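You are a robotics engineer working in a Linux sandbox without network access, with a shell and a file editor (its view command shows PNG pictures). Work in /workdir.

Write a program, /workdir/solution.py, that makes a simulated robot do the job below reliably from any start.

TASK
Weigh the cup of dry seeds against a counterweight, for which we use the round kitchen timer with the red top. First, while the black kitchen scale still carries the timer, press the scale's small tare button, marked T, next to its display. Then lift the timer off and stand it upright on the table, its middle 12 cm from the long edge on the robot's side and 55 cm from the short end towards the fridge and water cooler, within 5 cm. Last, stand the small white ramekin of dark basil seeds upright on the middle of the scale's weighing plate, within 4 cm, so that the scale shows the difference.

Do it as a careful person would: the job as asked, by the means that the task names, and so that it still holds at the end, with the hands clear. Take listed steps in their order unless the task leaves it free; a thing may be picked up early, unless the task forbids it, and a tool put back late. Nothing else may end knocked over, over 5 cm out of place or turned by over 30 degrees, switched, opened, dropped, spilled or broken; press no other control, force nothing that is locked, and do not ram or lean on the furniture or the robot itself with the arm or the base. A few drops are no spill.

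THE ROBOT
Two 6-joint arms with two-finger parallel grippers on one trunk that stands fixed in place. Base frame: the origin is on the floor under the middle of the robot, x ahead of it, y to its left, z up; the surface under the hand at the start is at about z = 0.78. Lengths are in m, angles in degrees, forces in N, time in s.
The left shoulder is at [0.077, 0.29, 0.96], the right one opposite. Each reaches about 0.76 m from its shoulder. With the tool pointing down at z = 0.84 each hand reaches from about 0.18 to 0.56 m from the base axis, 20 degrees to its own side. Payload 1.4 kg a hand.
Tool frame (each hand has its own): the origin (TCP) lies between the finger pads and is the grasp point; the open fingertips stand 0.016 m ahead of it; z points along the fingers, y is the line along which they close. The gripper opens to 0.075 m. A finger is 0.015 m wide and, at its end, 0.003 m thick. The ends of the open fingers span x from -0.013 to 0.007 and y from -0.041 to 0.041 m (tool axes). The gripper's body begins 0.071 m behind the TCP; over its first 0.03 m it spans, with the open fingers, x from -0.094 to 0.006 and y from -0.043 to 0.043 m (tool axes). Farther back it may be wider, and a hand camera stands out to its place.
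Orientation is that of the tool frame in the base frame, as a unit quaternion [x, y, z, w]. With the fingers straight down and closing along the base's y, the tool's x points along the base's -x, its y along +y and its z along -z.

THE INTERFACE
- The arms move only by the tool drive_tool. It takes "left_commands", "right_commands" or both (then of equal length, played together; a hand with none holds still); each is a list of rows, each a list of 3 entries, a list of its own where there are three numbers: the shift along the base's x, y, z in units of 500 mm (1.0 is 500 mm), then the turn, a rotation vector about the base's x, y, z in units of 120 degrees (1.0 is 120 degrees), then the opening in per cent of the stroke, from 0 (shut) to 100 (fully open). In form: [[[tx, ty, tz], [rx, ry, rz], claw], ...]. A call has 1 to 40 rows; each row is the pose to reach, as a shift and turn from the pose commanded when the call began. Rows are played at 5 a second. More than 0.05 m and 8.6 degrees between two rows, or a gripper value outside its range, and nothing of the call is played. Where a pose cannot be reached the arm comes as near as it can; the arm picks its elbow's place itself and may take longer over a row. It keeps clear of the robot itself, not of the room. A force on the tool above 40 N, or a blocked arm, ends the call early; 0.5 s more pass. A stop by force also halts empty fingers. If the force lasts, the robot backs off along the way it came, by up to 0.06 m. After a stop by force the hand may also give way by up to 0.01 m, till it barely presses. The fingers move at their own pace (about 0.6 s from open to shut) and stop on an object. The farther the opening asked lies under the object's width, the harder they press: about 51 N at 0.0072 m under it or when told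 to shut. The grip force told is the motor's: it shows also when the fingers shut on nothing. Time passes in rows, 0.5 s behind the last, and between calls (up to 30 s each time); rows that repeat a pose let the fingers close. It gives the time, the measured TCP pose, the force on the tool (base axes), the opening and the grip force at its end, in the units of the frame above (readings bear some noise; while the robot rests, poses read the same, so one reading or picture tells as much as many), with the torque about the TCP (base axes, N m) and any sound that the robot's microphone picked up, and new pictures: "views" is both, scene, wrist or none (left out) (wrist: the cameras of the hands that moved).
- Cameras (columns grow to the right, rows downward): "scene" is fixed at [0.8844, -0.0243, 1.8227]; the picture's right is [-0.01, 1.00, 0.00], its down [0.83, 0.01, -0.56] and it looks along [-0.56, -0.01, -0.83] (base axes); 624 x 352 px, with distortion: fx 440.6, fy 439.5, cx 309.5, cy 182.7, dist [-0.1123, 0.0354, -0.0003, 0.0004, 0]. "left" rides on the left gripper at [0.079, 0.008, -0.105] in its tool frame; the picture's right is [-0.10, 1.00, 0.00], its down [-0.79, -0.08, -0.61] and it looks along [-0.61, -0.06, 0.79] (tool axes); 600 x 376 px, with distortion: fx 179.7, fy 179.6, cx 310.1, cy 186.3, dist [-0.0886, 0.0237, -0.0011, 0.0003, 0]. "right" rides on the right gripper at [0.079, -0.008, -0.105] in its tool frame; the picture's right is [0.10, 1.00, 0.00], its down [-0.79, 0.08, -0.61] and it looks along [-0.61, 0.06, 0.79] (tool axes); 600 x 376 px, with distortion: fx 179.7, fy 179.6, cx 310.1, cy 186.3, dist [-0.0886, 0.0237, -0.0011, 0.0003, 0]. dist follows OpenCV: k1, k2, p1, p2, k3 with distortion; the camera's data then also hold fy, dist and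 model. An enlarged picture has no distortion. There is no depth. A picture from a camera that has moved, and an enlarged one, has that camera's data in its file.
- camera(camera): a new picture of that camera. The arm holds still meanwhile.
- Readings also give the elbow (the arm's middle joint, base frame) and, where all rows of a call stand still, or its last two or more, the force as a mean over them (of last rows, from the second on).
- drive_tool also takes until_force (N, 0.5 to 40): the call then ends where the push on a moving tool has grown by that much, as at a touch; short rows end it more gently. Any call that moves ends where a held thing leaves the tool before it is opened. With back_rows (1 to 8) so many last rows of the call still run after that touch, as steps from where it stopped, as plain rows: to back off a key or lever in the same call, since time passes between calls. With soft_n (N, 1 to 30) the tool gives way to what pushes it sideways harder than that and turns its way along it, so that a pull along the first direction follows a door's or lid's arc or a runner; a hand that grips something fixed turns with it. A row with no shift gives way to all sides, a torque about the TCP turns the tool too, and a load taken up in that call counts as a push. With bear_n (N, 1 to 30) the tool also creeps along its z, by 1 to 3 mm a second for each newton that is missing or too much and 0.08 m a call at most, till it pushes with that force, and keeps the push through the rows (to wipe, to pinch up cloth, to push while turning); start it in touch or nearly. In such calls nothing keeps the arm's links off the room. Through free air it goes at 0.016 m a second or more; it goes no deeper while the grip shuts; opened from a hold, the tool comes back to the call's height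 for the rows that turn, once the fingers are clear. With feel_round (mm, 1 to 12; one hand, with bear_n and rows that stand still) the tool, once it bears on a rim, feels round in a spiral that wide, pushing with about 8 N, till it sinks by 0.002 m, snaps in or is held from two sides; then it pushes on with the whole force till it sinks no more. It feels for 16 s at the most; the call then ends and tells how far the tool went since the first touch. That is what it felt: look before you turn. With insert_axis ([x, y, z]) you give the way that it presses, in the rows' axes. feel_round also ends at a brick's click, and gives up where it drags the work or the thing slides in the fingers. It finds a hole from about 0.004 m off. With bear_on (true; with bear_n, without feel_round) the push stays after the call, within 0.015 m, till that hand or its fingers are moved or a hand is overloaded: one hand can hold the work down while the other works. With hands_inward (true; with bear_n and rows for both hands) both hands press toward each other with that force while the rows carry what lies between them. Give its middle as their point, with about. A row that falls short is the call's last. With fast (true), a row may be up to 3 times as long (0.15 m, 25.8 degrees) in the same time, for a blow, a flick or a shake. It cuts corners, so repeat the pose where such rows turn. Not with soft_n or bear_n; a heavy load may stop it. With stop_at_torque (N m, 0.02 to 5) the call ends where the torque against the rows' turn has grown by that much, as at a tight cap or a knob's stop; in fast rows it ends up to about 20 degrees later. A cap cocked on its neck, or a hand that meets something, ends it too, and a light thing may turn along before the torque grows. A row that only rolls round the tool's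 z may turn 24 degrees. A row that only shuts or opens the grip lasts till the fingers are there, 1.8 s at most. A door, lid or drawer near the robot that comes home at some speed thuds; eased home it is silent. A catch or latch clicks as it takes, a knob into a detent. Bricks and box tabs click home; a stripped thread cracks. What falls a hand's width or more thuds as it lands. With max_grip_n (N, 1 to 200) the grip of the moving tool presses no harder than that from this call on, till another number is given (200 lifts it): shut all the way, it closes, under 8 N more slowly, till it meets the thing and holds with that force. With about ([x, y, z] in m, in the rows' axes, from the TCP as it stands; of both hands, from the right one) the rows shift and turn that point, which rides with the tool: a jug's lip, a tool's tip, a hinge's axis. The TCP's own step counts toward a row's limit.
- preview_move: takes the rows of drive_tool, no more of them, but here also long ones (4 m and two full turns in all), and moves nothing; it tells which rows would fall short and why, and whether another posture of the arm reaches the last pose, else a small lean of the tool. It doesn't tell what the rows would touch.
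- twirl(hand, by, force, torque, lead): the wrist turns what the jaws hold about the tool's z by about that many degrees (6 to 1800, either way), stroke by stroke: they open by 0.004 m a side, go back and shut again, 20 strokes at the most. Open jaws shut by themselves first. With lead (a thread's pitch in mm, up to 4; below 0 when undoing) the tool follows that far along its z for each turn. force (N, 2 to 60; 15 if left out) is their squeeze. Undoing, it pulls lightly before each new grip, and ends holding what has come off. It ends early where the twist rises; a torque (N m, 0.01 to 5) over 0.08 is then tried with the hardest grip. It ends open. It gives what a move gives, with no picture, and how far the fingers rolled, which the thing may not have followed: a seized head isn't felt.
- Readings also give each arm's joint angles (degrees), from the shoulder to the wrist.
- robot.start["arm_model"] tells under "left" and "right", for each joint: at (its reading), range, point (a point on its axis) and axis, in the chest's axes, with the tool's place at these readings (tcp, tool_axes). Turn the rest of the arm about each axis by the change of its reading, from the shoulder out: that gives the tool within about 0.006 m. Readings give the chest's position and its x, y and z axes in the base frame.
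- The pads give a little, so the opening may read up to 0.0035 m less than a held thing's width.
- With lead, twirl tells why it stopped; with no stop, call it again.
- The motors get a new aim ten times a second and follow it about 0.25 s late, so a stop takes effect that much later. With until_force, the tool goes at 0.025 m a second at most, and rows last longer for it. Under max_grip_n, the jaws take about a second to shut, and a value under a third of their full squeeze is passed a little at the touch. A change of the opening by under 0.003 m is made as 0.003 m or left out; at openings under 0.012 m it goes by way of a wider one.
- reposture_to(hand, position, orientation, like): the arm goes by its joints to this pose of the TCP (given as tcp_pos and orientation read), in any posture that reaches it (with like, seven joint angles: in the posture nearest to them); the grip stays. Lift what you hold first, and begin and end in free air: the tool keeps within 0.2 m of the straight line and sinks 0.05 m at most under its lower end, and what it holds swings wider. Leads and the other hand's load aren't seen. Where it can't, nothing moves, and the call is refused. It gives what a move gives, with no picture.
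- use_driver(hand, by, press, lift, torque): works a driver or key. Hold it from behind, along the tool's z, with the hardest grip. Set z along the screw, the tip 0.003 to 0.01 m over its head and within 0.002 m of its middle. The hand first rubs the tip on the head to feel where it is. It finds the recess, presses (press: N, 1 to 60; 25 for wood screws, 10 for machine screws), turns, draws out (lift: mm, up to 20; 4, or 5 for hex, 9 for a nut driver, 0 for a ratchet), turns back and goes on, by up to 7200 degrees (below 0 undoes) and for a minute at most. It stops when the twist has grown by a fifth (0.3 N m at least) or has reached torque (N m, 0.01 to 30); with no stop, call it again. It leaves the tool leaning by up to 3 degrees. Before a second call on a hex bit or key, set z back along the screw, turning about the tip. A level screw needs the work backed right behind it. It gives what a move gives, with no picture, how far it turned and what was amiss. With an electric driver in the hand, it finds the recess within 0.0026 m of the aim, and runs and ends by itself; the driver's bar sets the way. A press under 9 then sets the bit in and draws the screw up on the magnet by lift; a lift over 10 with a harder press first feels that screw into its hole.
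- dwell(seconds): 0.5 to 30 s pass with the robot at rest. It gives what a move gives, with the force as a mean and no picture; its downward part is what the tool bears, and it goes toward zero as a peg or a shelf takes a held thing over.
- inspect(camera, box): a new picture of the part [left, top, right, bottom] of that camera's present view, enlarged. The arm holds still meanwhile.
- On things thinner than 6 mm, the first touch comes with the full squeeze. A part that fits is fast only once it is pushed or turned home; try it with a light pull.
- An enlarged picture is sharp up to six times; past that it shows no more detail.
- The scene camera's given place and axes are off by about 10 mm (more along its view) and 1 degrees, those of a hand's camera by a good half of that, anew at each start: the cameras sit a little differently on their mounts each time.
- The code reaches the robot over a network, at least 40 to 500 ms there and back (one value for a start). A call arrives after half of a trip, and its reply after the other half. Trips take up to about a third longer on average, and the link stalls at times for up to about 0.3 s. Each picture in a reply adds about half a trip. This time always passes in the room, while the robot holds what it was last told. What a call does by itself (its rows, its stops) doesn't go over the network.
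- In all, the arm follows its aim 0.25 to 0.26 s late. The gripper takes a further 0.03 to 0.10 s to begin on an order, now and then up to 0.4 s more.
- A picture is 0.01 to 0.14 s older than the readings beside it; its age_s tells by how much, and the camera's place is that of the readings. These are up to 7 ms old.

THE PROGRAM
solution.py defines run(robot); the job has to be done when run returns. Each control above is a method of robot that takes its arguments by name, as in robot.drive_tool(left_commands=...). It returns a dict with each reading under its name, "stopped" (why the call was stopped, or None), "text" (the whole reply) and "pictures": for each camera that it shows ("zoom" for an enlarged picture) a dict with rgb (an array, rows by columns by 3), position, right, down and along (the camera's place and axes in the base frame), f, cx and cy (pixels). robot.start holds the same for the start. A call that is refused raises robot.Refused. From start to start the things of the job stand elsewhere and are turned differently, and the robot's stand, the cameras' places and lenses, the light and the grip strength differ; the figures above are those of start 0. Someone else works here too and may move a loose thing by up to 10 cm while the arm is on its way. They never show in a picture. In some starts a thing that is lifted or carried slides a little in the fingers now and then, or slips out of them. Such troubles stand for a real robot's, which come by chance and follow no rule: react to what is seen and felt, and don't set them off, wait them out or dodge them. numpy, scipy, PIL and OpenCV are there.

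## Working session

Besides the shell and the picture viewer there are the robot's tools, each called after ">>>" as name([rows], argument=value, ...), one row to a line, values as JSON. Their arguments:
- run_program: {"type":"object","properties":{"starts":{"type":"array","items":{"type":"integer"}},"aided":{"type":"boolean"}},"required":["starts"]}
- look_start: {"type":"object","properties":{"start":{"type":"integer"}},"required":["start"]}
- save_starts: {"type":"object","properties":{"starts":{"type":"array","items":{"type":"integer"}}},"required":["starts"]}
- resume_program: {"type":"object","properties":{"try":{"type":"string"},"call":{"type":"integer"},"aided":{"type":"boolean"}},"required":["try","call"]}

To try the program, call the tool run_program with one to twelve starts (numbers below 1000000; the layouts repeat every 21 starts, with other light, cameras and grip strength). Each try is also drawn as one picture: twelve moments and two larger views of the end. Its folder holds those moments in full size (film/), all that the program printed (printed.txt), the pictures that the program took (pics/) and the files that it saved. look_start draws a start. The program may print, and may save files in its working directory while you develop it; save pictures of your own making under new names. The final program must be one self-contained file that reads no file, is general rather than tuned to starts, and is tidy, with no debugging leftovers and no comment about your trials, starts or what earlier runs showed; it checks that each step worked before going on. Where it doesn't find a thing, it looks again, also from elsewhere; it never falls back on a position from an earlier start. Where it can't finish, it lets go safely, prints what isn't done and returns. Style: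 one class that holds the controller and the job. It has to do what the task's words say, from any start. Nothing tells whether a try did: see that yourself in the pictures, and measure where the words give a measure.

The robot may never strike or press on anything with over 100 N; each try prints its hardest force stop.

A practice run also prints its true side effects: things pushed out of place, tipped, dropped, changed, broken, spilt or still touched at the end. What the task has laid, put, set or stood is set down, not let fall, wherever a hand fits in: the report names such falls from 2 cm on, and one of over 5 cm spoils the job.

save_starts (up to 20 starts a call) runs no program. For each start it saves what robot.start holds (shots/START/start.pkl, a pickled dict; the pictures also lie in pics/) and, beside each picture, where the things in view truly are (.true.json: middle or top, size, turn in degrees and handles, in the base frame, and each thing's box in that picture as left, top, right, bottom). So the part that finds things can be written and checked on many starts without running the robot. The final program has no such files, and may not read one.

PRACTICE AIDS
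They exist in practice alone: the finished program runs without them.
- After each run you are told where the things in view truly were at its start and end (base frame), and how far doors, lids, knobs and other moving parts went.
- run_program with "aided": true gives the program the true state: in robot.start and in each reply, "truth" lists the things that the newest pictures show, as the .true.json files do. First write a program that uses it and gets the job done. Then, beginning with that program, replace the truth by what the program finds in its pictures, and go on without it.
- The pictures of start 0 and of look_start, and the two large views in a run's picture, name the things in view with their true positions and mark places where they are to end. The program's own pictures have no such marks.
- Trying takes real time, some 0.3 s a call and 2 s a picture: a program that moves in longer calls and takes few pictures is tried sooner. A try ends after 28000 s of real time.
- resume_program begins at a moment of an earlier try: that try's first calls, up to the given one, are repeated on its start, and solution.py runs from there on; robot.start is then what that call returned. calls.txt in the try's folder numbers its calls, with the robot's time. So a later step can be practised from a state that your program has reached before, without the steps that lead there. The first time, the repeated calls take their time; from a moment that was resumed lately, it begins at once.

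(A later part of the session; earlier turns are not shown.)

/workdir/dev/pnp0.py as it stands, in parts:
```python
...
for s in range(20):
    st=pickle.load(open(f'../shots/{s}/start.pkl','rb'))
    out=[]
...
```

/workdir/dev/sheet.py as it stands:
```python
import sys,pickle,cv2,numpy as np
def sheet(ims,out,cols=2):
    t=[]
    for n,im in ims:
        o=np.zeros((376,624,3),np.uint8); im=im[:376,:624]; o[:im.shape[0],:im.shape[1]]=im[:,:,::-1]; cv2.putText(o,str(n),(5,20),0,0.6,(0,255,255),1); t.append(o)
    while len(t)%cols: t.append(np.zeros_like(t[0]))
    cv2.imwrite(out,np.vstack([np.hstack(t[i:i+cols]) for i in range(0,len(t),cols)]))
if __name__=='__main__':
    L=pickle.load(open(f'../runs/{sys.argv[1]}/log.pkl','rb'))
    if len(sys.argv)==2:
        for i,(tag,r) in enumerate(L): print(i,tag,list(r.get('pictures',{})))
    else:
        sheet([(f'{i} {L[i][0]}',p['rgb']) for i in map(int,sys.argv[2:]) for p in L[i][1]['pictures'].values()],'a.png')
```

View /workdir/dev/a.png

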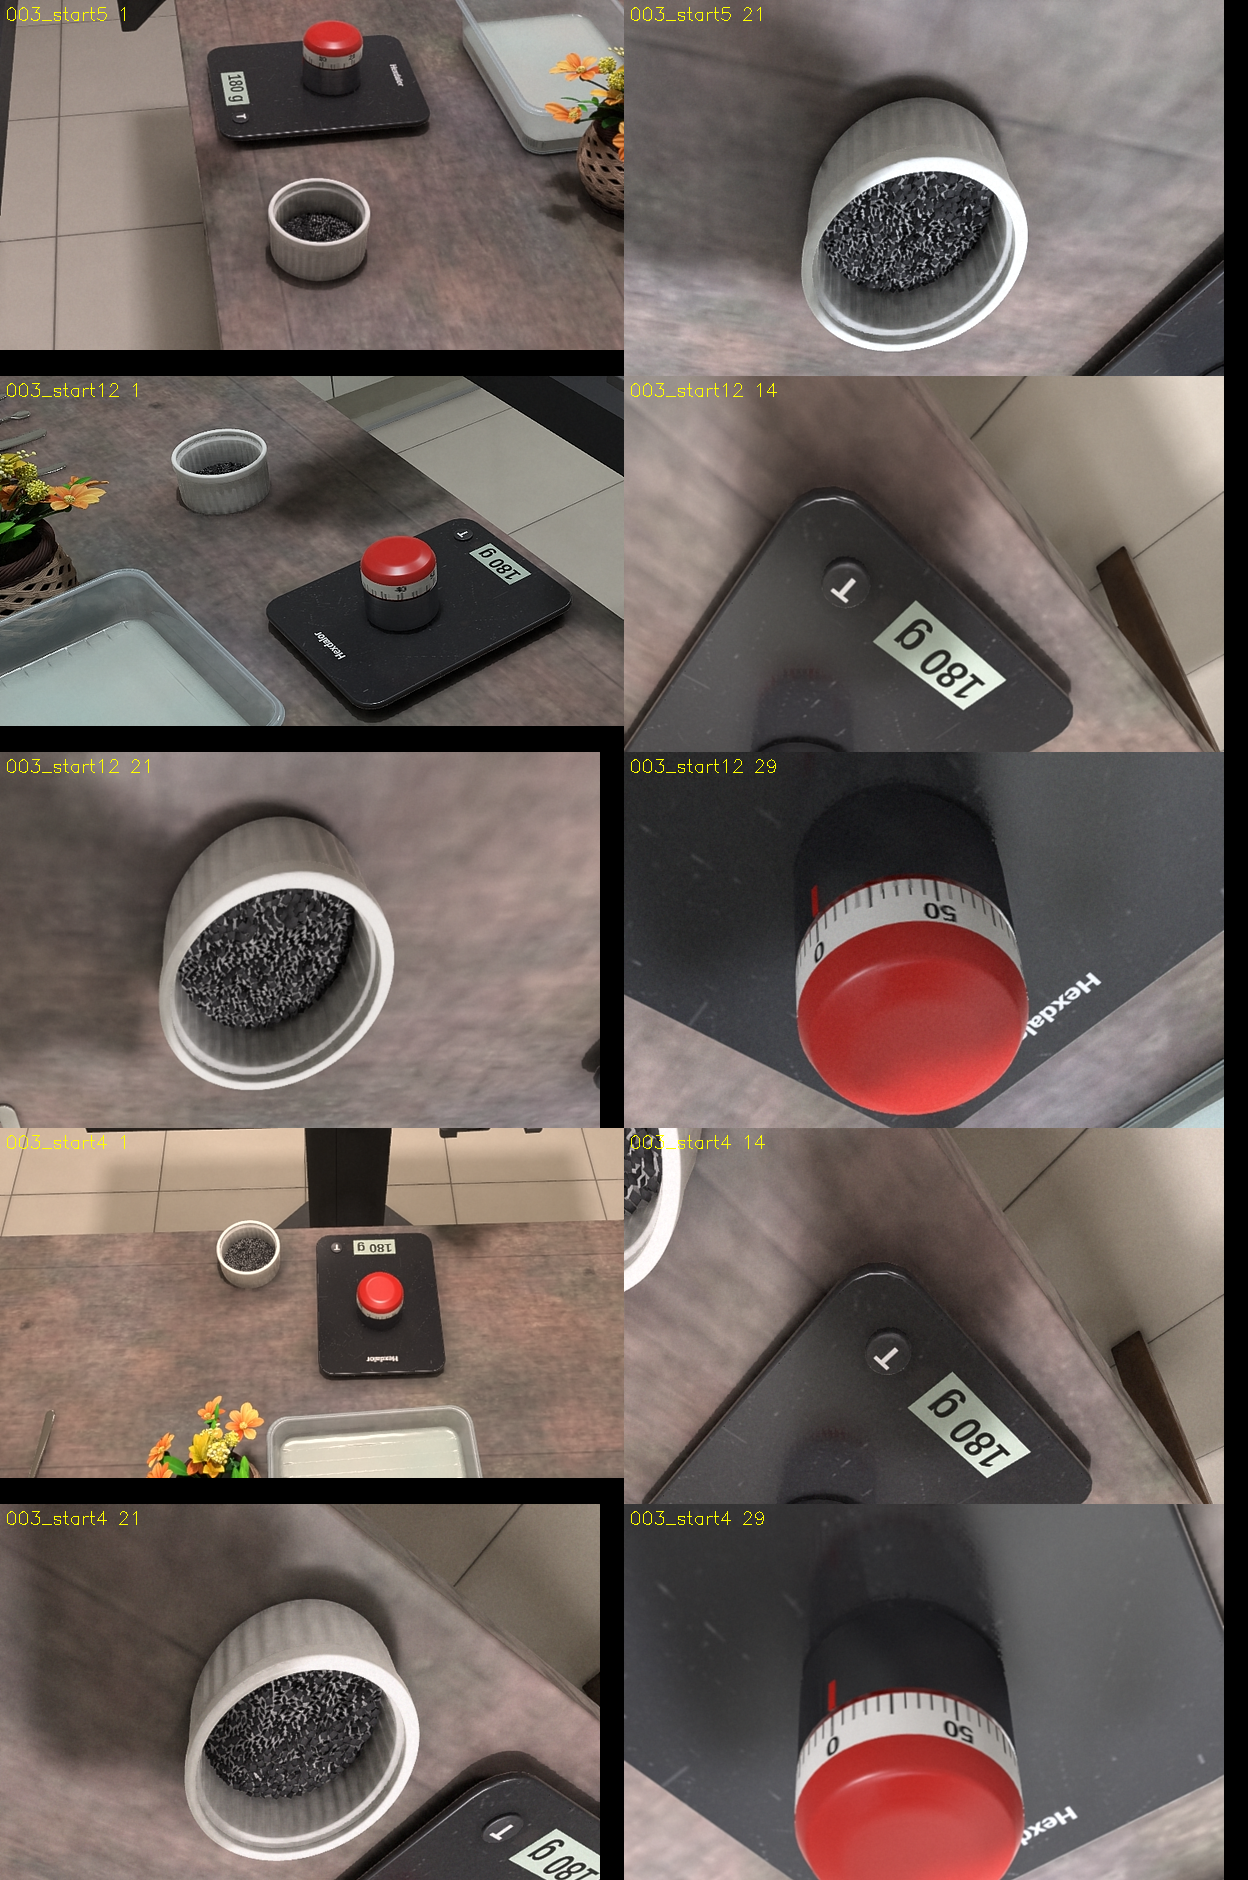

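```bash
cd /workdir/dev; cat > per.py <<'E'
import cv2, numpy as np
from scipy.optimize import least_squares
from scipy.spatial.transform import Rotation as Rot

def camera_axes(pic):
    return Rot.from_matrix(np.column_stack([pic['right'], pic['down'], pic['along']])).as_matrix()

def project(pic, points):
    q = (np.asarray(points, float) - pic['position']) @ camera_axes(pic)
    depth = np.maximum(q[..., 2], 1e-3)
    x, y = q[..., 0] / depth, q[..., 1] / depth
    k1, k2, p1, p2, k3 = pic.get('dist', np.zeros(5))
    r2 = np.minimum(x * x + y * y, 9.0)
    gain = 1 + r2 * (k1 + r2 * (k2 + r2 * k3))
    u = x * gain + 2 * p1 * x * y + p2 * (r2 + 2 * x * x)
    v = y * gain + p1 * (r2 + 2 * y * y) + 2 * p2 * x * y
    return np.stack([pic['cx'] + pic['f'] * u, pic['cy'] + pic.get('fy', pic['f']) * v], -1)

def sample(image, uv):
    uv = np.clip(uv, -1e4, 1e4).astype(np.float32)
    return cv2.remap(image, uv[..., 0], uv[..., 1], cv2.INTER_LINEAR, borderMode=cv2.BORDER_CONSTANT, borderValue=(np.nan,) * 3)

def lathe(profile):
    a = np.linspace(0, 2 * np.pi, 90, endpoint=False)
    return np.vstack([np.column_stack([r * np.cos(a), r * np.sin(a), np.full(a.size, z)]) for r, z in profile])

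def channel(rgb, kind):
    rgb = rgb.astype(np.float32)
    if kind == 'red':
        return rgb[..., 0] - np.maximum(rgb[..., 1], rgb[..., 2])
    return rgb.mean(-1) * (1 if kind == 'light' else -1)

def rotation(v):
    return Rot.from_rotvec([v[3], v[4], 0]) * Rot.from_rotvec([0, 0, v[5]])

def placed(v, points):
    return rotation(v).apply(points) + v[:3]

def outline(pic, v, cloud, count=72):
    uv = project(pic, placed(v, cloud)).astype(np.float32)
    ring = cv2.convexHull(uv, returnPoints=False)[:, 0]
    ring = np.append(ring, ring[0])
    sides = np.diff(uv[ring], axis=0).astype(float)
    run = np.r_[0, np.cumsum(np.linalg.norm(sides, axis=1))]
    at = (np.arange(count) + 0.5) * run[-1] / count
    points = np.column_stack([np.interp(at, run, cloud[ring, k]) for k in range(3)])
    tangent = sides[np.searchsorted(run, at) - 1]
    normals = np.column_stack([tangent[:, 1], -tangent[:, 0]])
    return points, normals / np.linalg.norm(normals, axis=1, keepdims=True)

def edges(pic, v, model, reach, images):
    found = []; total = 0
    for cloud, kind in model:
        points, normals = outline(pic, v, cloud)
        uv = project(pic, placed(v, points))
        steps = np.arange(-reach - 1, reach + 1.01, 0.5)
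        profile = sample(images[kind], uv[:, None] + steps[:, None] * normals[:, None])
        fall = np.nan_to_num(profile[:, :-2] - profile[:, 2:]); steps = steps[1:-1]
        best = np.argmax(fall * (1 - 0.5 * (steps / reach) ** 2), axis=1)
        near = np.abs(steps - steps[best, None]) <= 1.01
        weight = np.maximum(fall, 0) ** 4 * near + 1e-9
        offset = (weight * steps).sum(1) / weight.sum(1)
        good = fall[np.arange(len(best)), best] > 3
        found.append((points[good], normals[good], (uv + offset[:, None] * normals)[good])); total += len(points)
    return [np.vstack(x) for x in zip(*found)], total

def fit(pic, model, guess, spread, reaches=(0.008, 0.005, 0.003, 0.0015, 0.001), start=None):
    images = {k: cv2.GaussianBlur(channel(pic['rgb'], k), (0, 0), 1.0) for _, k in model}
    v = np.array(guess if start is None else start, float)
    px = pic['f'] / ((v[:3] - pic['position']) @ pic['along'])
    noise = max(0.5, 0.0003 * px)
    for reach in reaches:
        reach = max(2, round(reach * px))
        (points, normals, seen), total = edges(pic, v, model, reach, images)
        if len(points) < 12: return v, 0, 0, (points, normals, seen)
        soft = max(noise, reach / 4)
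        def miss(w): return ((project(pic, placed(w, points)) - seen) * normals).sum(1)
        def cost(w):
            m = miss(w) / soft
            return np.r_[np.sign(m) * np.sqrt(np.log1p(m * m)) * 0.7, (w - guess) / spread]
        v = least_squares(cost, v, x_scale=spread, max_nfev=15).x
    m = miss(v)
    return v, (np.abs(m) < 2 * noise).sum() / total, np.median(np.abs(m)) / px * 1000, (points, normals, seen)

def cap(r=0.031, z0=0.048, z1=0.062, ra=0.01, rb=0.01):
    a = np.linspace(0, np.pi / 2, 8)
    return lathe([(r, z0)] + list(zip(r - ra + ra * np.cos(a), z1 - rb + rb * np.sin(a))))
def rect(a=0.012, b=0.03):
    return np.array([[-a, -b, 0], [-a, b, 0], [a, b, 0], [a, -b, 0.]])
def rame(ro=0.0445, ri=0.04, rf=0.04, band=0.008, h=0.046):
    return [(lathe([(rf, 0.001), (ro, h - band), (ro, h - 0.001), (ro - 0.001, h)]), 'light'), (lathe([(ri, h - 0.0005)]), 'dark')]

def draw(pic, v, model, e=None):
    im = pic['rgb'].copy()
    for cloud, _ in model:
        P, n = outline(pic, v, cloud)
        for u in project(pic, placed(v, P)): cv2.circle(im, tuple(int(k) for k in np.round(u * 4)), 4, (0, 255, 0), -1, 16, 2)
    if e is not None:
        for u in e[2]: cv2.circle(im, tuple(int(k) for k in np.round(u * 4)), 3, (0, 0, 255), -1, 16, 2)
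    return im
E
cat > cal2.py <<'E'
from per import *
from sheet import sheet
import pickle
np.set_printoptions(precision=4,suppress=True,linewidth=200)
ims=[]
S=np.array([.03,.03,.012,.06,.06,.2])
def best(pic,model,g):
    out=[]
    for dx in (-.012,0,.012):
        for dy in (-.012,0,.012):
            out.append(fit(pic,model,g,S,start=g+[dx,dy,0,0,0,0]))
    return max(out,key=lambda r:r[1])
for run in ('003_start5','003_start12','003_start4'):
    L=pickle.load(open(f'../runs/{run}/log.pkl','rb'))
    T={t['name']:t for t in L[0][1]['truth']}
    b=np.array(T['kitchen scale tare button']['centre'])+[0,0.055,-0.001]; t=np.array(T['kitchen timer']['centre'])-[0,0,.017]; r=np.array(T['ramekin']['centre'])-[0,0,.023]
    for i,m,c in ((14,[(rect(),'light')],b),(17,[(rect(),'light')],b),(21,rame(),r),(24,rame(),r),(29,[(cap(),'red')],t),(32,[(cap(),'red')],t)):
        pic=L[i][1]['pictures']['zoom']; g=np.r_[c,0,0,0]
        v,q,md,e=best(pic,m,g)
        # true camera position implied
        cam=rotation(v if i<20 else np.r_[v[:5],0]).inv().apply(pic['position']-v[:3])+c
        print(run,i,'d mm',((v-g)[:3]*1000).round(1),'rot',np.degrees(v[3:]).round(1),'q %.2f md %.2f'%(q,md),'cam err',((cam-pic['position'])*1000).round(1))
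        if i in(17,21,32): ims.append((f'{run} {i}',draw(pic,v,m,e)))
sheet(ims,'a.png',3)
E
time python3 cal2.py
```

```text
003_start5 14 d mm [2.5 5.  1.3] rot [-0.2  0.7  1.4] q 1.00 md 0.01 cam err [-7.8 -3.1 -2.9]
003_start5 17 d mm [3.9 5.  0.6] rot [-0.1  0.8  1.2] q 1.00 md 0.01 cam err [-8.4 -3.1 -2.3]
003_start5 21 d mm [1.  0.4 4. ] rot [-0.5  2.5  6.1] q 0.92 md 0.18 cam err [-9.9 -2.3 -9.6]
003_start5 24 d mm [1.6 0.9 2.4] rot [-0.5  1.9 -5.7] q 0.88 md 0.19 cam err [-6.6 -2.3 -6.8]
003_start5 29 d mm [ 1.2 -1.1 -6.6] rot [ 4.   2.4 -1.1] q 1.00 md 0.05 cam err [-9.9 15.3 -6.2]
003_start5 32 d mm [ 1.3 -3.  -5.6] rot [4.1 2.5 1.5] q 0.99 md 0.09 cam err [-8.2 14.4 -6. ]
003_start12 14 d mm [ 0.2 -5.1  7.2] rot [-1.8 -2.1  1.4] q 1.00 md 0.02 cam err [ 2.9  1.8 -8.1]
003_start12 17 d mm [-2.4 -2.2  6.7] rot [-1.7 -1.9  1.5] q 1.00 md 0.01 cam err [ 2.9  1.1 -7.5]
003_start12 21 d mm [-11.1 -12.6   9.7] rot [-4.1  1.4 -4.1] q 0.87 md 0.18 cam err [  6.3  -1.6 -15.1]
003_start12 24 d mm [-11.9  -9.4   7.9] rot [-3.7  1.   0.2] q 0.86 md 0.25 cam err [  9.4  -0.  -12.4]
003_start12 29 d mm [-4.  -6.  -0.8] rot [-0.5  4.  -4.3] q 1.00 md 0.07 cam err [-9.9  4.3 -6.3]
003_start12 32 d mm [-2.9 -4.4 -0.3] rot [-0.1  4.1  4.4] q 0.92 md 0.10 cam err [-8.2  4.  -6.4]
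003_start4 14 d mm [-2.2 13.9  3.8] rot [ 1. -1.  1.] q 1.00 md 0.02 cam err [ 2.9 -9.5  0. ]
003_start4 17 d mm [-3.  13.3  3.1] rot [ 1.1 -0.9  0.9] q 1.00 md 0.01 cam err [ 2.6 -9.8  0.8]
003_start4 21 d mm [-0.7  4.9  7.4] rot [-0.6 -1.1 16.6] q 0.83 md 0.22 cam err [ 4.6 -7.2 -6.8]
003_start4 24 d mm [-1.3  5.1  3.7] rot [ -0.5  -1.  -13.6] q 0.85 md 0.22 cam err [ 4.  -6.5 -3. ]
003_start4 29 d mm [  5.6 -13.3   7.9] rot [ 1.1  1.1 -0.3] q 0.68 md 0.11 cam err [ -9.5  17.  -12.6]
003_start4 32 d mm [  3.9 -11.3   7.1] rot [  1.2   1.3 -10.2] q 0.65 md 0.10 cam err [ -7.1  14.2 -11.5]
real	0m13.688s
user	0m13.546s
sys	0m0.189s
```

View /workdir/dev/a.png

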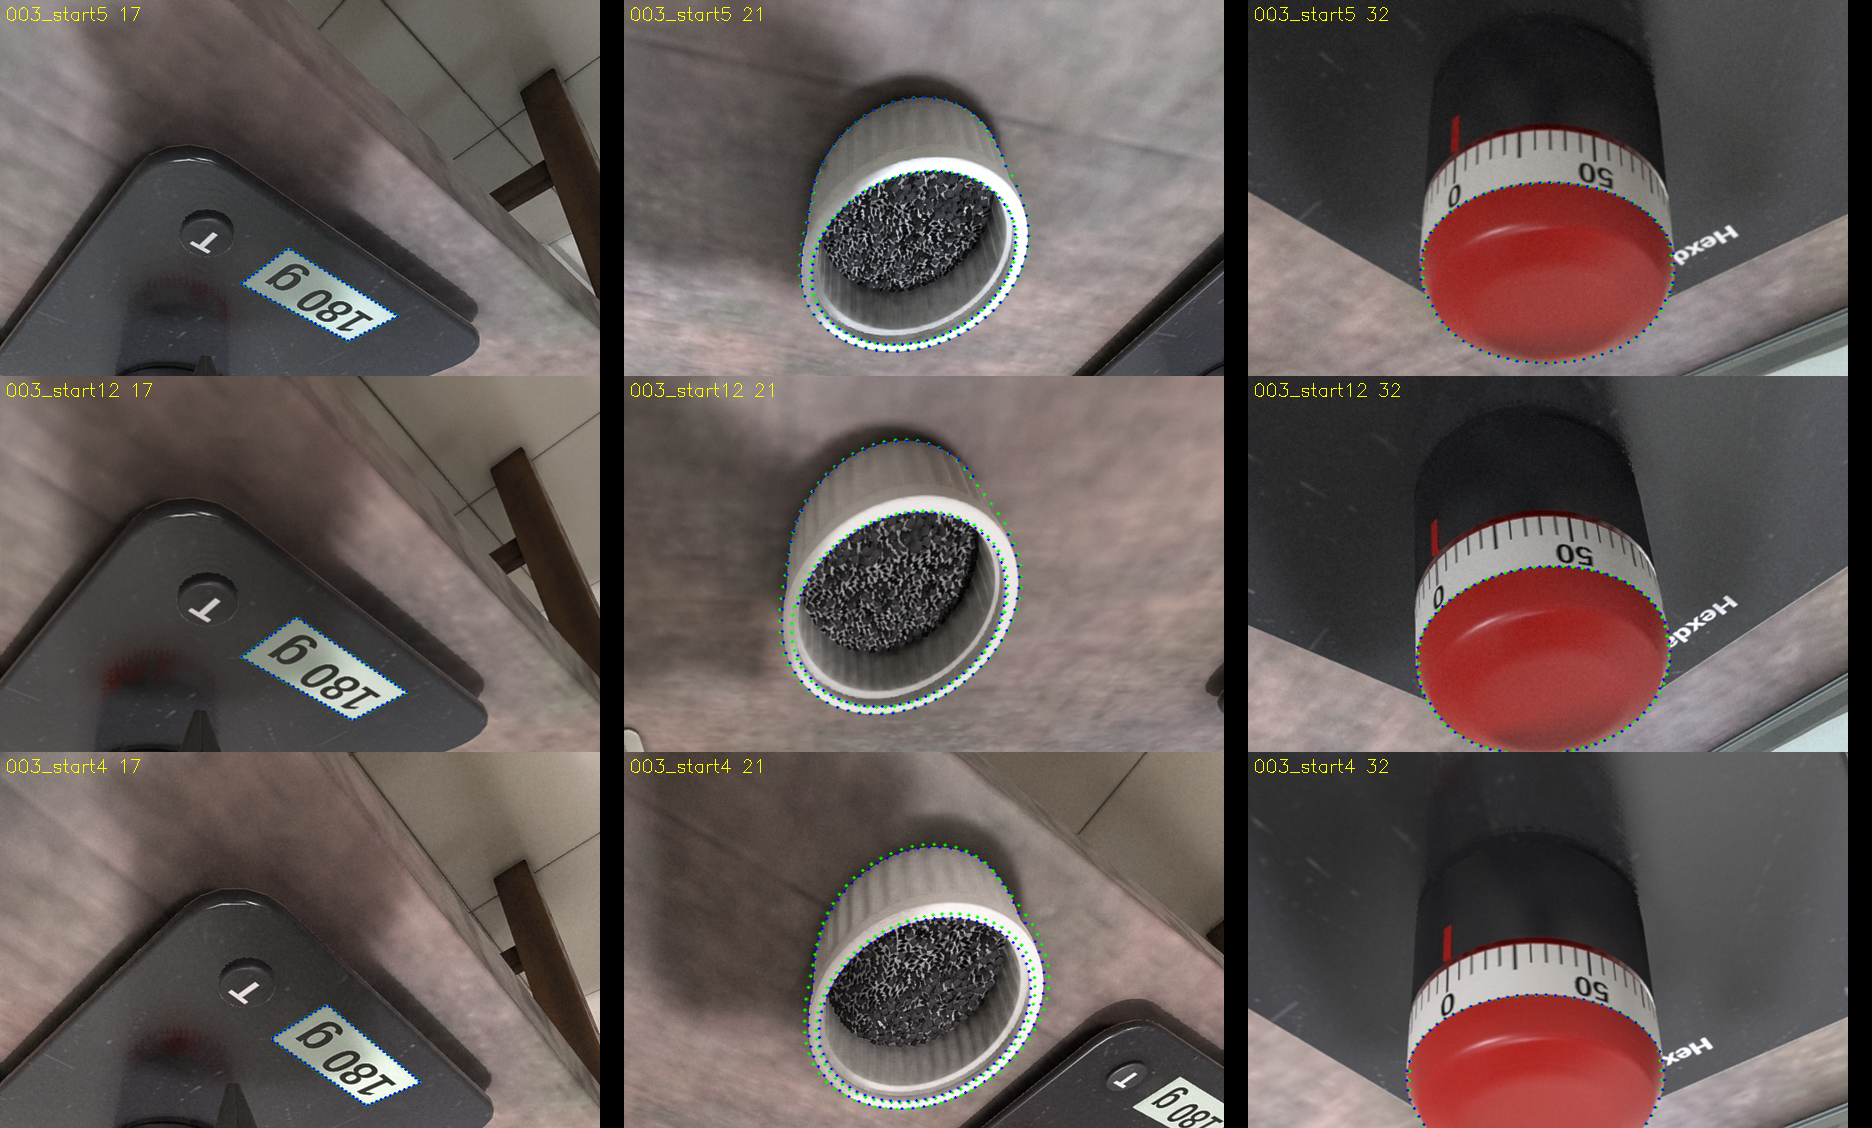

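```bash
cd /workdir/dev; cat > cal3.py <<'E'
from per import *
from sheet import sheet
import pickle
np.set_printoptions(precision=4,suppress=True,linewidth=200)
S=np.array([.03,.03,.012,.06,.06,1e-4]); SY=S.copy(); SY[5]=.2
def best(pic,model,g,S=S,d=.012):
    return max([fit(pic,model,g,S,start=g+[dx,dy,0,0,0,0]) for dx in (-d,0,d) for dy in (-d,0,d)],key=lambda r:r[1])
data={'r':[], 't':[]}
for run in ('003_start5','003_start12','003_start4'):
    L=pickle.load(open(f'../runs/{run}/log.pkl','rb'))
    T={t['name']:t for t in L[0][1]['truth']}
    b=np.array(T['kitchen scale tare button']['centre'])+[0,0.055,-0.001]; t=np.array(T['kitchen timer']['centre'])-[0,0,.017]; r=np.array(T['ramekin']['centre'])-[0,0,.023]
    for i,k,m,c in ((21,'r',rame(),r),(24,'r',rame(),r),(29,'t',[(cap(),'red')],t),(32,'t',[(cap(),'red')],t)):
        pic=L[i][1]['pictures']['zoom']; g=np.r_[c,0,0,0]
        v,q,md,e=best(pic,m,g); data[k].append([pic,v,g])
def hull_dist(pic,v,cloud,seen):
    uv=project(pic,placed(v,cloud)).astype(np.float32); h=cv2.convexHull(uv,returnPoints=False)[:,0]
    uv=project(pic,placed(v,cloud[h])); a=uv; b=np.roll(uv,-1,0); n=np.c_[(b-a)[:,1],-(b-a)[:,0]]; n/=np.linalg.norm(n,axis=1,keepdims=True)+1e-12
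    return ((seen[:,None]-a[None])*n[None]).sum(-1).max(1)
def joint(D,mk,p0,sp):
    p=np.array(p0)
    for it in range(3):
        model=mk(p); obs=[]
        for d in D:
            pic,v,g=d; d[1]=v=fit(pic,model,g,S,start=v,reaches=(.002,.001))[0]
            images={k: cv2.GaussianBlur(channel(pic['rgb'], k), (0, 0), 1.0) for _, k in model}
            obs.append([edges(pic,v,[m],4,images)[0][2] for m in model])
        def res(x):
            model=mk(x[:len(p)]); out=[(x[:len(p)]-p0)/sp]
            for j,d in enumerate(D):
                v=np.r_[x[len(p)+5*j:len(p)+5*j+5],0]
                for m,o in zip(model,obs[j]): out.append(hull_dist(d[0],v,m[0],o))
            return np.concatenate(out)
        x=least_squares(res,np.r_[p,np.concatenate([d[1][:5] for d in D])],loss='cauchy',f_scale=0.5,x_scale=1e-3,max_nfev=25); p=x.x[:len(p)]
        for j,d in enumerate(D): d[1]=np.r_[x.x[len(p)+5*j:len(p)+5*j+5],0]
        print(p,np.median(np.abs(x.fun)))
    for d in D: print(((d[1]-d[2])[:3]*1000).round(1),np.degrees(d[1][3:]).round(1))
joint(data['t'],lambda p:[(cap(0.031,0.048,*p),'red')],[.062,.01,.01],0.005)
joint(data['r'],lambda p:rame(0.0445,*p),[.04,.04,.008,.046],np.array([.005,.005,.005,.0002]))
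E
time python3 cal3.py
```

```text
[0.0572 0.0108 0.0116] 0.13095632278957015
[0.0573 0.011  0.0116] 0.08003599593880795
[0.0574 0.0113 0.0116] 0.07481424604382214
[ 1.3 -1.4 -0.3] [2.2 0.4 0. ]
[ 1.3 -3.2  0.3] [2.4 0.6 0. ]
[-3.4 -6.1  5.2] [-2.4  1.8  0. ]
[-2.3 -4.7  5.3] [-2.3  2.   0. ]
[  6.1 -14.   14. ] [-1.2 -1.5  0. ]
[  4.5 -11.8  12.9] [-1.1 -1.4  0. ]
[0.0402 0.042  0.0001 0.0449] 0.19000430258171835
[0.0402 0.0421 0.0001 0.0448] 0.1918297150943766
[0.0402 0.0421 0.0001 0.0448] 0.19734455806725815
[4.1 1.9 1.8] [-0.2  1.4  0. ]
[4.9 2.7 0.8] [-0.2  1.3  0. ]
[ -7.3 -11.2   6.3] [-3.8  0.3  0. ]
[-7.7 -7.9  5.5] [-3.7  0.4  0. ]
[3.1 9.  2.3] [-0.1 -1.3  0. ]
[1.7 8.8 1.3] [-0.1 -1.2  0. ]
real	0m20.892s
user	0m26.452s
sys	0m0.110s
```

```bash
cd /workdir/dev; cat > cal4.py <<'E'
from per import *
from sheet import sheet
import pickle
np.set_printoptions(precision=4,suppress=True,linewidth=200)
ims=[]
for run in ('003_start5','003_start12','003_start4'):
    L=pickle.load(open(f'../runs/{run}/log.pkl','rb'))
    for i,j,h in ((5,4,'left'),(7,6,'right'),(10,9,'right')):
        pic=L[i][1]['pictures']['zoom']; r=L[j][1]; im=pic['rgb'].copy()
        R=Rot.from_quat(r[h+'_orientation']); p=np.array(r[h+'_tcp_pos']); w=r[h+'_width']/2
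        for s in(-1,1):
            P=np.array([[.007,w,.016],[.007,w+.003,.016],[-.007,w+.003,.016],[-.007,w,.016],[.007,w,.016],[.007,w,-.01]])*[1,s,1]
            cv2.polylines(im,[project(pic,R.apply(P)+p).round().astype(np.int32)],False,(0,255,0),1)
        ims.append((f'{run} {i}',np.clip(im.astype(float)*1.5,0,255).astype(np.uint8)))
sheet(ims,'a.png',3)
E
python3 cal4.py
```

```text
(no output)
```

View /workdir/dev/a.png

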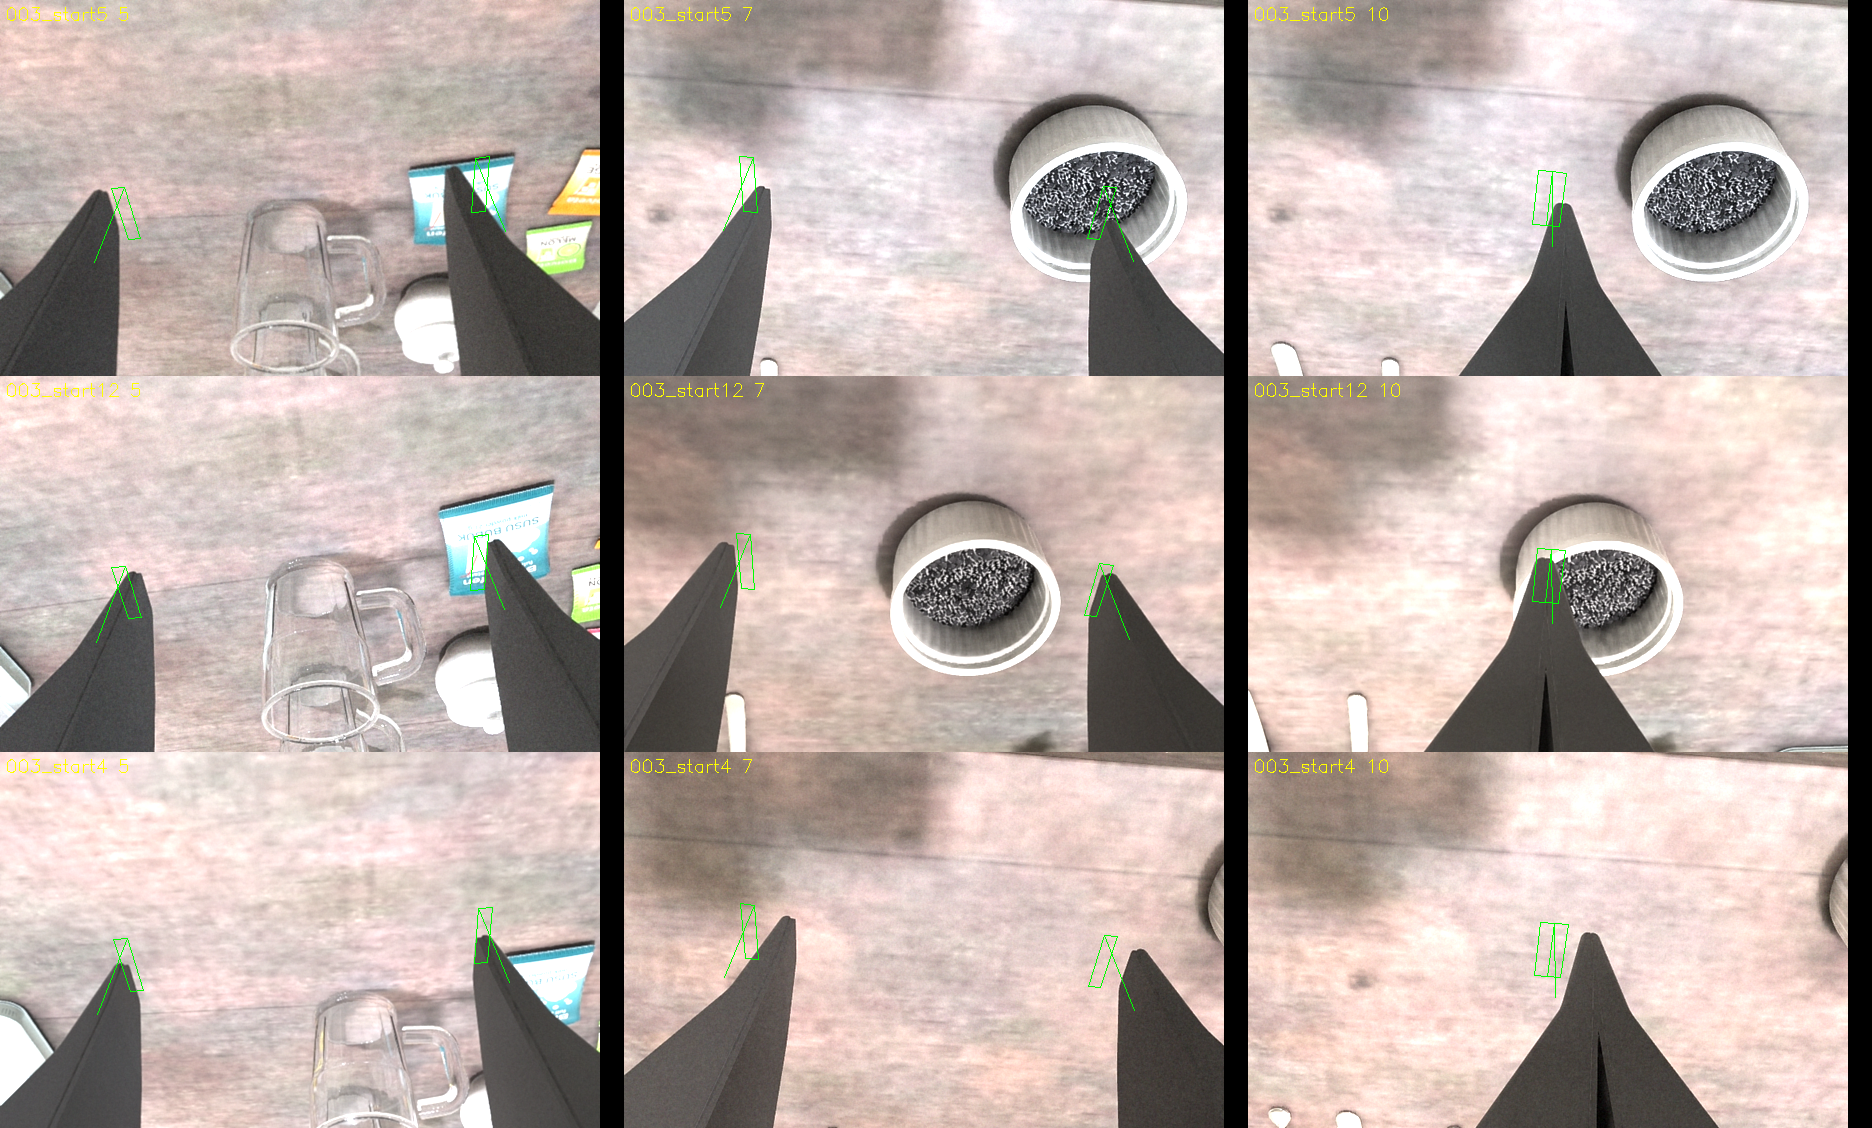

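```bash
cd /workdir/dev; cat > cal5.py <<'E'
from per import *
from sheet import sheet
import pickle
np.set_printoptions(precision=4,suppress=True,linewidth=200)
def intool(pic,r,h):
    R=Rot.from_quat(r[h+'_orientation']).inv(); p=dict(pic); p['position']=R.apply(pic['position']-np.array(r[h+'_tcp_pos']))
    for k in('right','down','along'): p[k]=R.apply(pic[k])
    return p
def fingers(w,p):
    xa,xb,t0,xc,xd,t1,zt=p
    c=np.array([[x,w/2+y,z] for z,xs,t in((zt,(xa,xb),t0),(-0.004,(xc,xd),t1)) for x in xs for y in(0,t)])
    return [(c*[1,s,1],'dark') for s in(-1,1)]
p0=np.array([.005,-.005,.002,.005,-.022,.005,.015])
S=np.array([.006,.006,.006,.012,.012,.012])
def best(pic,model,d=.006):
    g=np.zeros(6)
    return max([fit(pic,model,g,S,start=g+[dx,dy,0,0,0,0],reaches=(.006,.003,.0015,.001)) for dx in (-d,0,d) for dy in (-d,0,d)],key=lambda r:r[1])
if __name__=='__main__':
  D=[]
  for run in ('003_start5','003_start12','003_start4'):
    L=pickle.load(open(f'../runs/{run}/log.pkl','rb'))
    for i,j,h in ((5,4,'left'),(7,6,'right')):
        pic=intool(L[i][1]['pictures']['zoom'],L[j][1],h); w=L[j][1][h+'_width']
        v=best(pic,fingers(w,p0))[0]
        views=[(pic,w)]
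        if h=='right': views.append((intool(L[10][1]['pictures']['zoom'],L[9][1],h),0.))
        D.append([views,v])
  def hull_dist(pic,v,cloud,seen):
    uv=project(pic,placed(v,cloud)).astype(np.float32); h=cv2.convexHull(uv,returnPoints=False)[:,0]
    uv=project(pic,placed(v,cloud[h])); a=uv; b=np.roll(uv,-1,0); n=np.c_[(b-a)[:,1],-(b-a)[:,0]]; n/=np.linalg.norm(n,axis=1,keepdims=True)+1e-12
    return ((seen[:,None]-a[None])*n[None]).sum(-1).max(1)
  p=p0.copy()
  for it,reach in enumerate((8,6,4,3)):
    obs=[]
    for views,v in D:
        o=[]
        for pic,w in views:
            images={'dark': cv2.GaussianBlur(channel(pic['rgb'],'dark'), (0, 0), 1.0)}
            o.append([edges(pic,v,[m],reach,images)[0][2] for m in fingers(w,p)])
        obs.append(o)
    def res(x):
        out=[(x[:7]-p0)/np.array([.003,.003,.003,.001,.01,.01,.0003])]
        for j,(views,_) in enumerate(D):
            v=x[7+6*j:13+6*j]; out.append(v/S)
            for (pic,w),o in zip(views,obs[j]):
                for m,oo in zip(fingers(w,x[:7]),o): out.append(hull_dist(pic,v,m[0],oo))
        return np.concatenate(out)
    x=least_squares(res,np.r_[p,np.concatenate([d[1] for d in D])],loss='cauchy',f_scale=1,x_scale=1e-3,max_nfev=25); p=x.x[:7]
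    for j,d in enumerate(D): d[1]=x.x[7+6*j:13+6*j]
    print(p,np.median(np.abs(x.fun)))
  ims=[]
  for views,v in D:
    pic,w=views[0]; r=best(pic,fingers(w,p))
    print((v[:3]*1000).round(1),np.degrees(v[3:]).round(1),'| single',(r[0][:3]*1000).round(1),np.degrees(r[0][3:]).round(1),r[1:3])
    for pic,w in views: ims.append(('',draw(pic,v,fingers(w,p))))
  sheet(ims,'a.png',3)
  V=[]
  for s in range(20):
    st=pickle.load(open(f'../shots/{s}/start.pkl','rb'))
    for h in('left','right'):
        r=best(intool(st['pictures'][h],st,h),fingers(st[h+'_width'],p)); V.append(np.r_[r[0],r[1]])
        if s in(4,5,12): print(s,h,(r[0][:3]*1000).round(1),r[1])
  V=np.array(V); g=V[:,6]>.5; print(g.sum(),V[g].mean(0),V[g].std(0))
E
time python3 cal5.py
```

```text
[ 0.0039 -0.0074  0.0026  0.0053 -0.0254  0.0054  0.0169] 0.23348875995083862
[ 0.0037 -0.0078  0.0026  0.0053 -0.0249  0.0057  0.0177] 0.30665604327437546
[ 0.0031 -0.0085  0.0025  0.0054 -0.0253  0.0058  0.0187] 0.3218311148685764
[ 0.0037 -0.0079  0.0026  0.0054 -0.0275  0.0058  0.0201] 0.3065551849434178
[ 0.1 -5.6 -0.8] [-0.1  0.7  1.1] | single [ 0.2 -5.7 -0.9] [-0.3  0.3  0.8] (np.float64(0.6388888888888888), np.float64(0.07331579598688452))
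[-5.1  2.5 -2.9] [-0.5 -0.5  0.8] | single [-5.2  2.2 -2.9] [-0.8 -0.1  0.3] (np.float64(0.6319444444444444), np.float64(0.05179483037325356))
[ 1.6  3.1 -3.8] [0.4 0.5 0.1] | single [ 1.7  3.  -3.8] [ 0.3  0.2 -0.1] (np.float64(0.6319444444444444), np.float64(0.06122069263936039))
[  5.4  -1.2 -11.5] [0.6 0.8 0.6] | single [  5.3  -1.7 -11.4] [-0.   0.4 -0.1] (np.float64(0.6388888888888888), np.float64(0.06703361514778716))
[-1.7 -0.3 -6.4] [0.5 0.2 0.7] | single [-1.6 -0.5 -6.5] [0.3 0.  0.4] (np.float64(0.6319444444444444), np.float64(0.06173123656662711))
[-0.4  7.7 -1.8] [-0.6  0.2  0.4] | single [-0.5  7.6 -1.9] [-0.8 -0.1  0.1] (np.float64(0.6388888888888888), np.float64(0.07122027336214523))
4 left [-1.1 -0.6 -6.8] 0.5833333333333334
4 right [ 0.3  7.6 -1.5] 0.5625
5 left [ 0.3 -6.  -1.5] 0.5972222222222222
5 right [-4.5  2.5 -3.4] 0.5625
12 left [ 1.7  2.7 -4. ] 0.5694444444444444
12 right [  5.4  -1.7 -12. ] 0.6111111111111112
39 [ 0.0021 -0.0011 -0.0048  0.001   0.0006  0.002   0.5926] [0.0045 0.0032 0.005  0.0052 0.0025 0.0044 0.0339]
real	0m46.141s
user	0m53.219s
sys	0m0.172s
```

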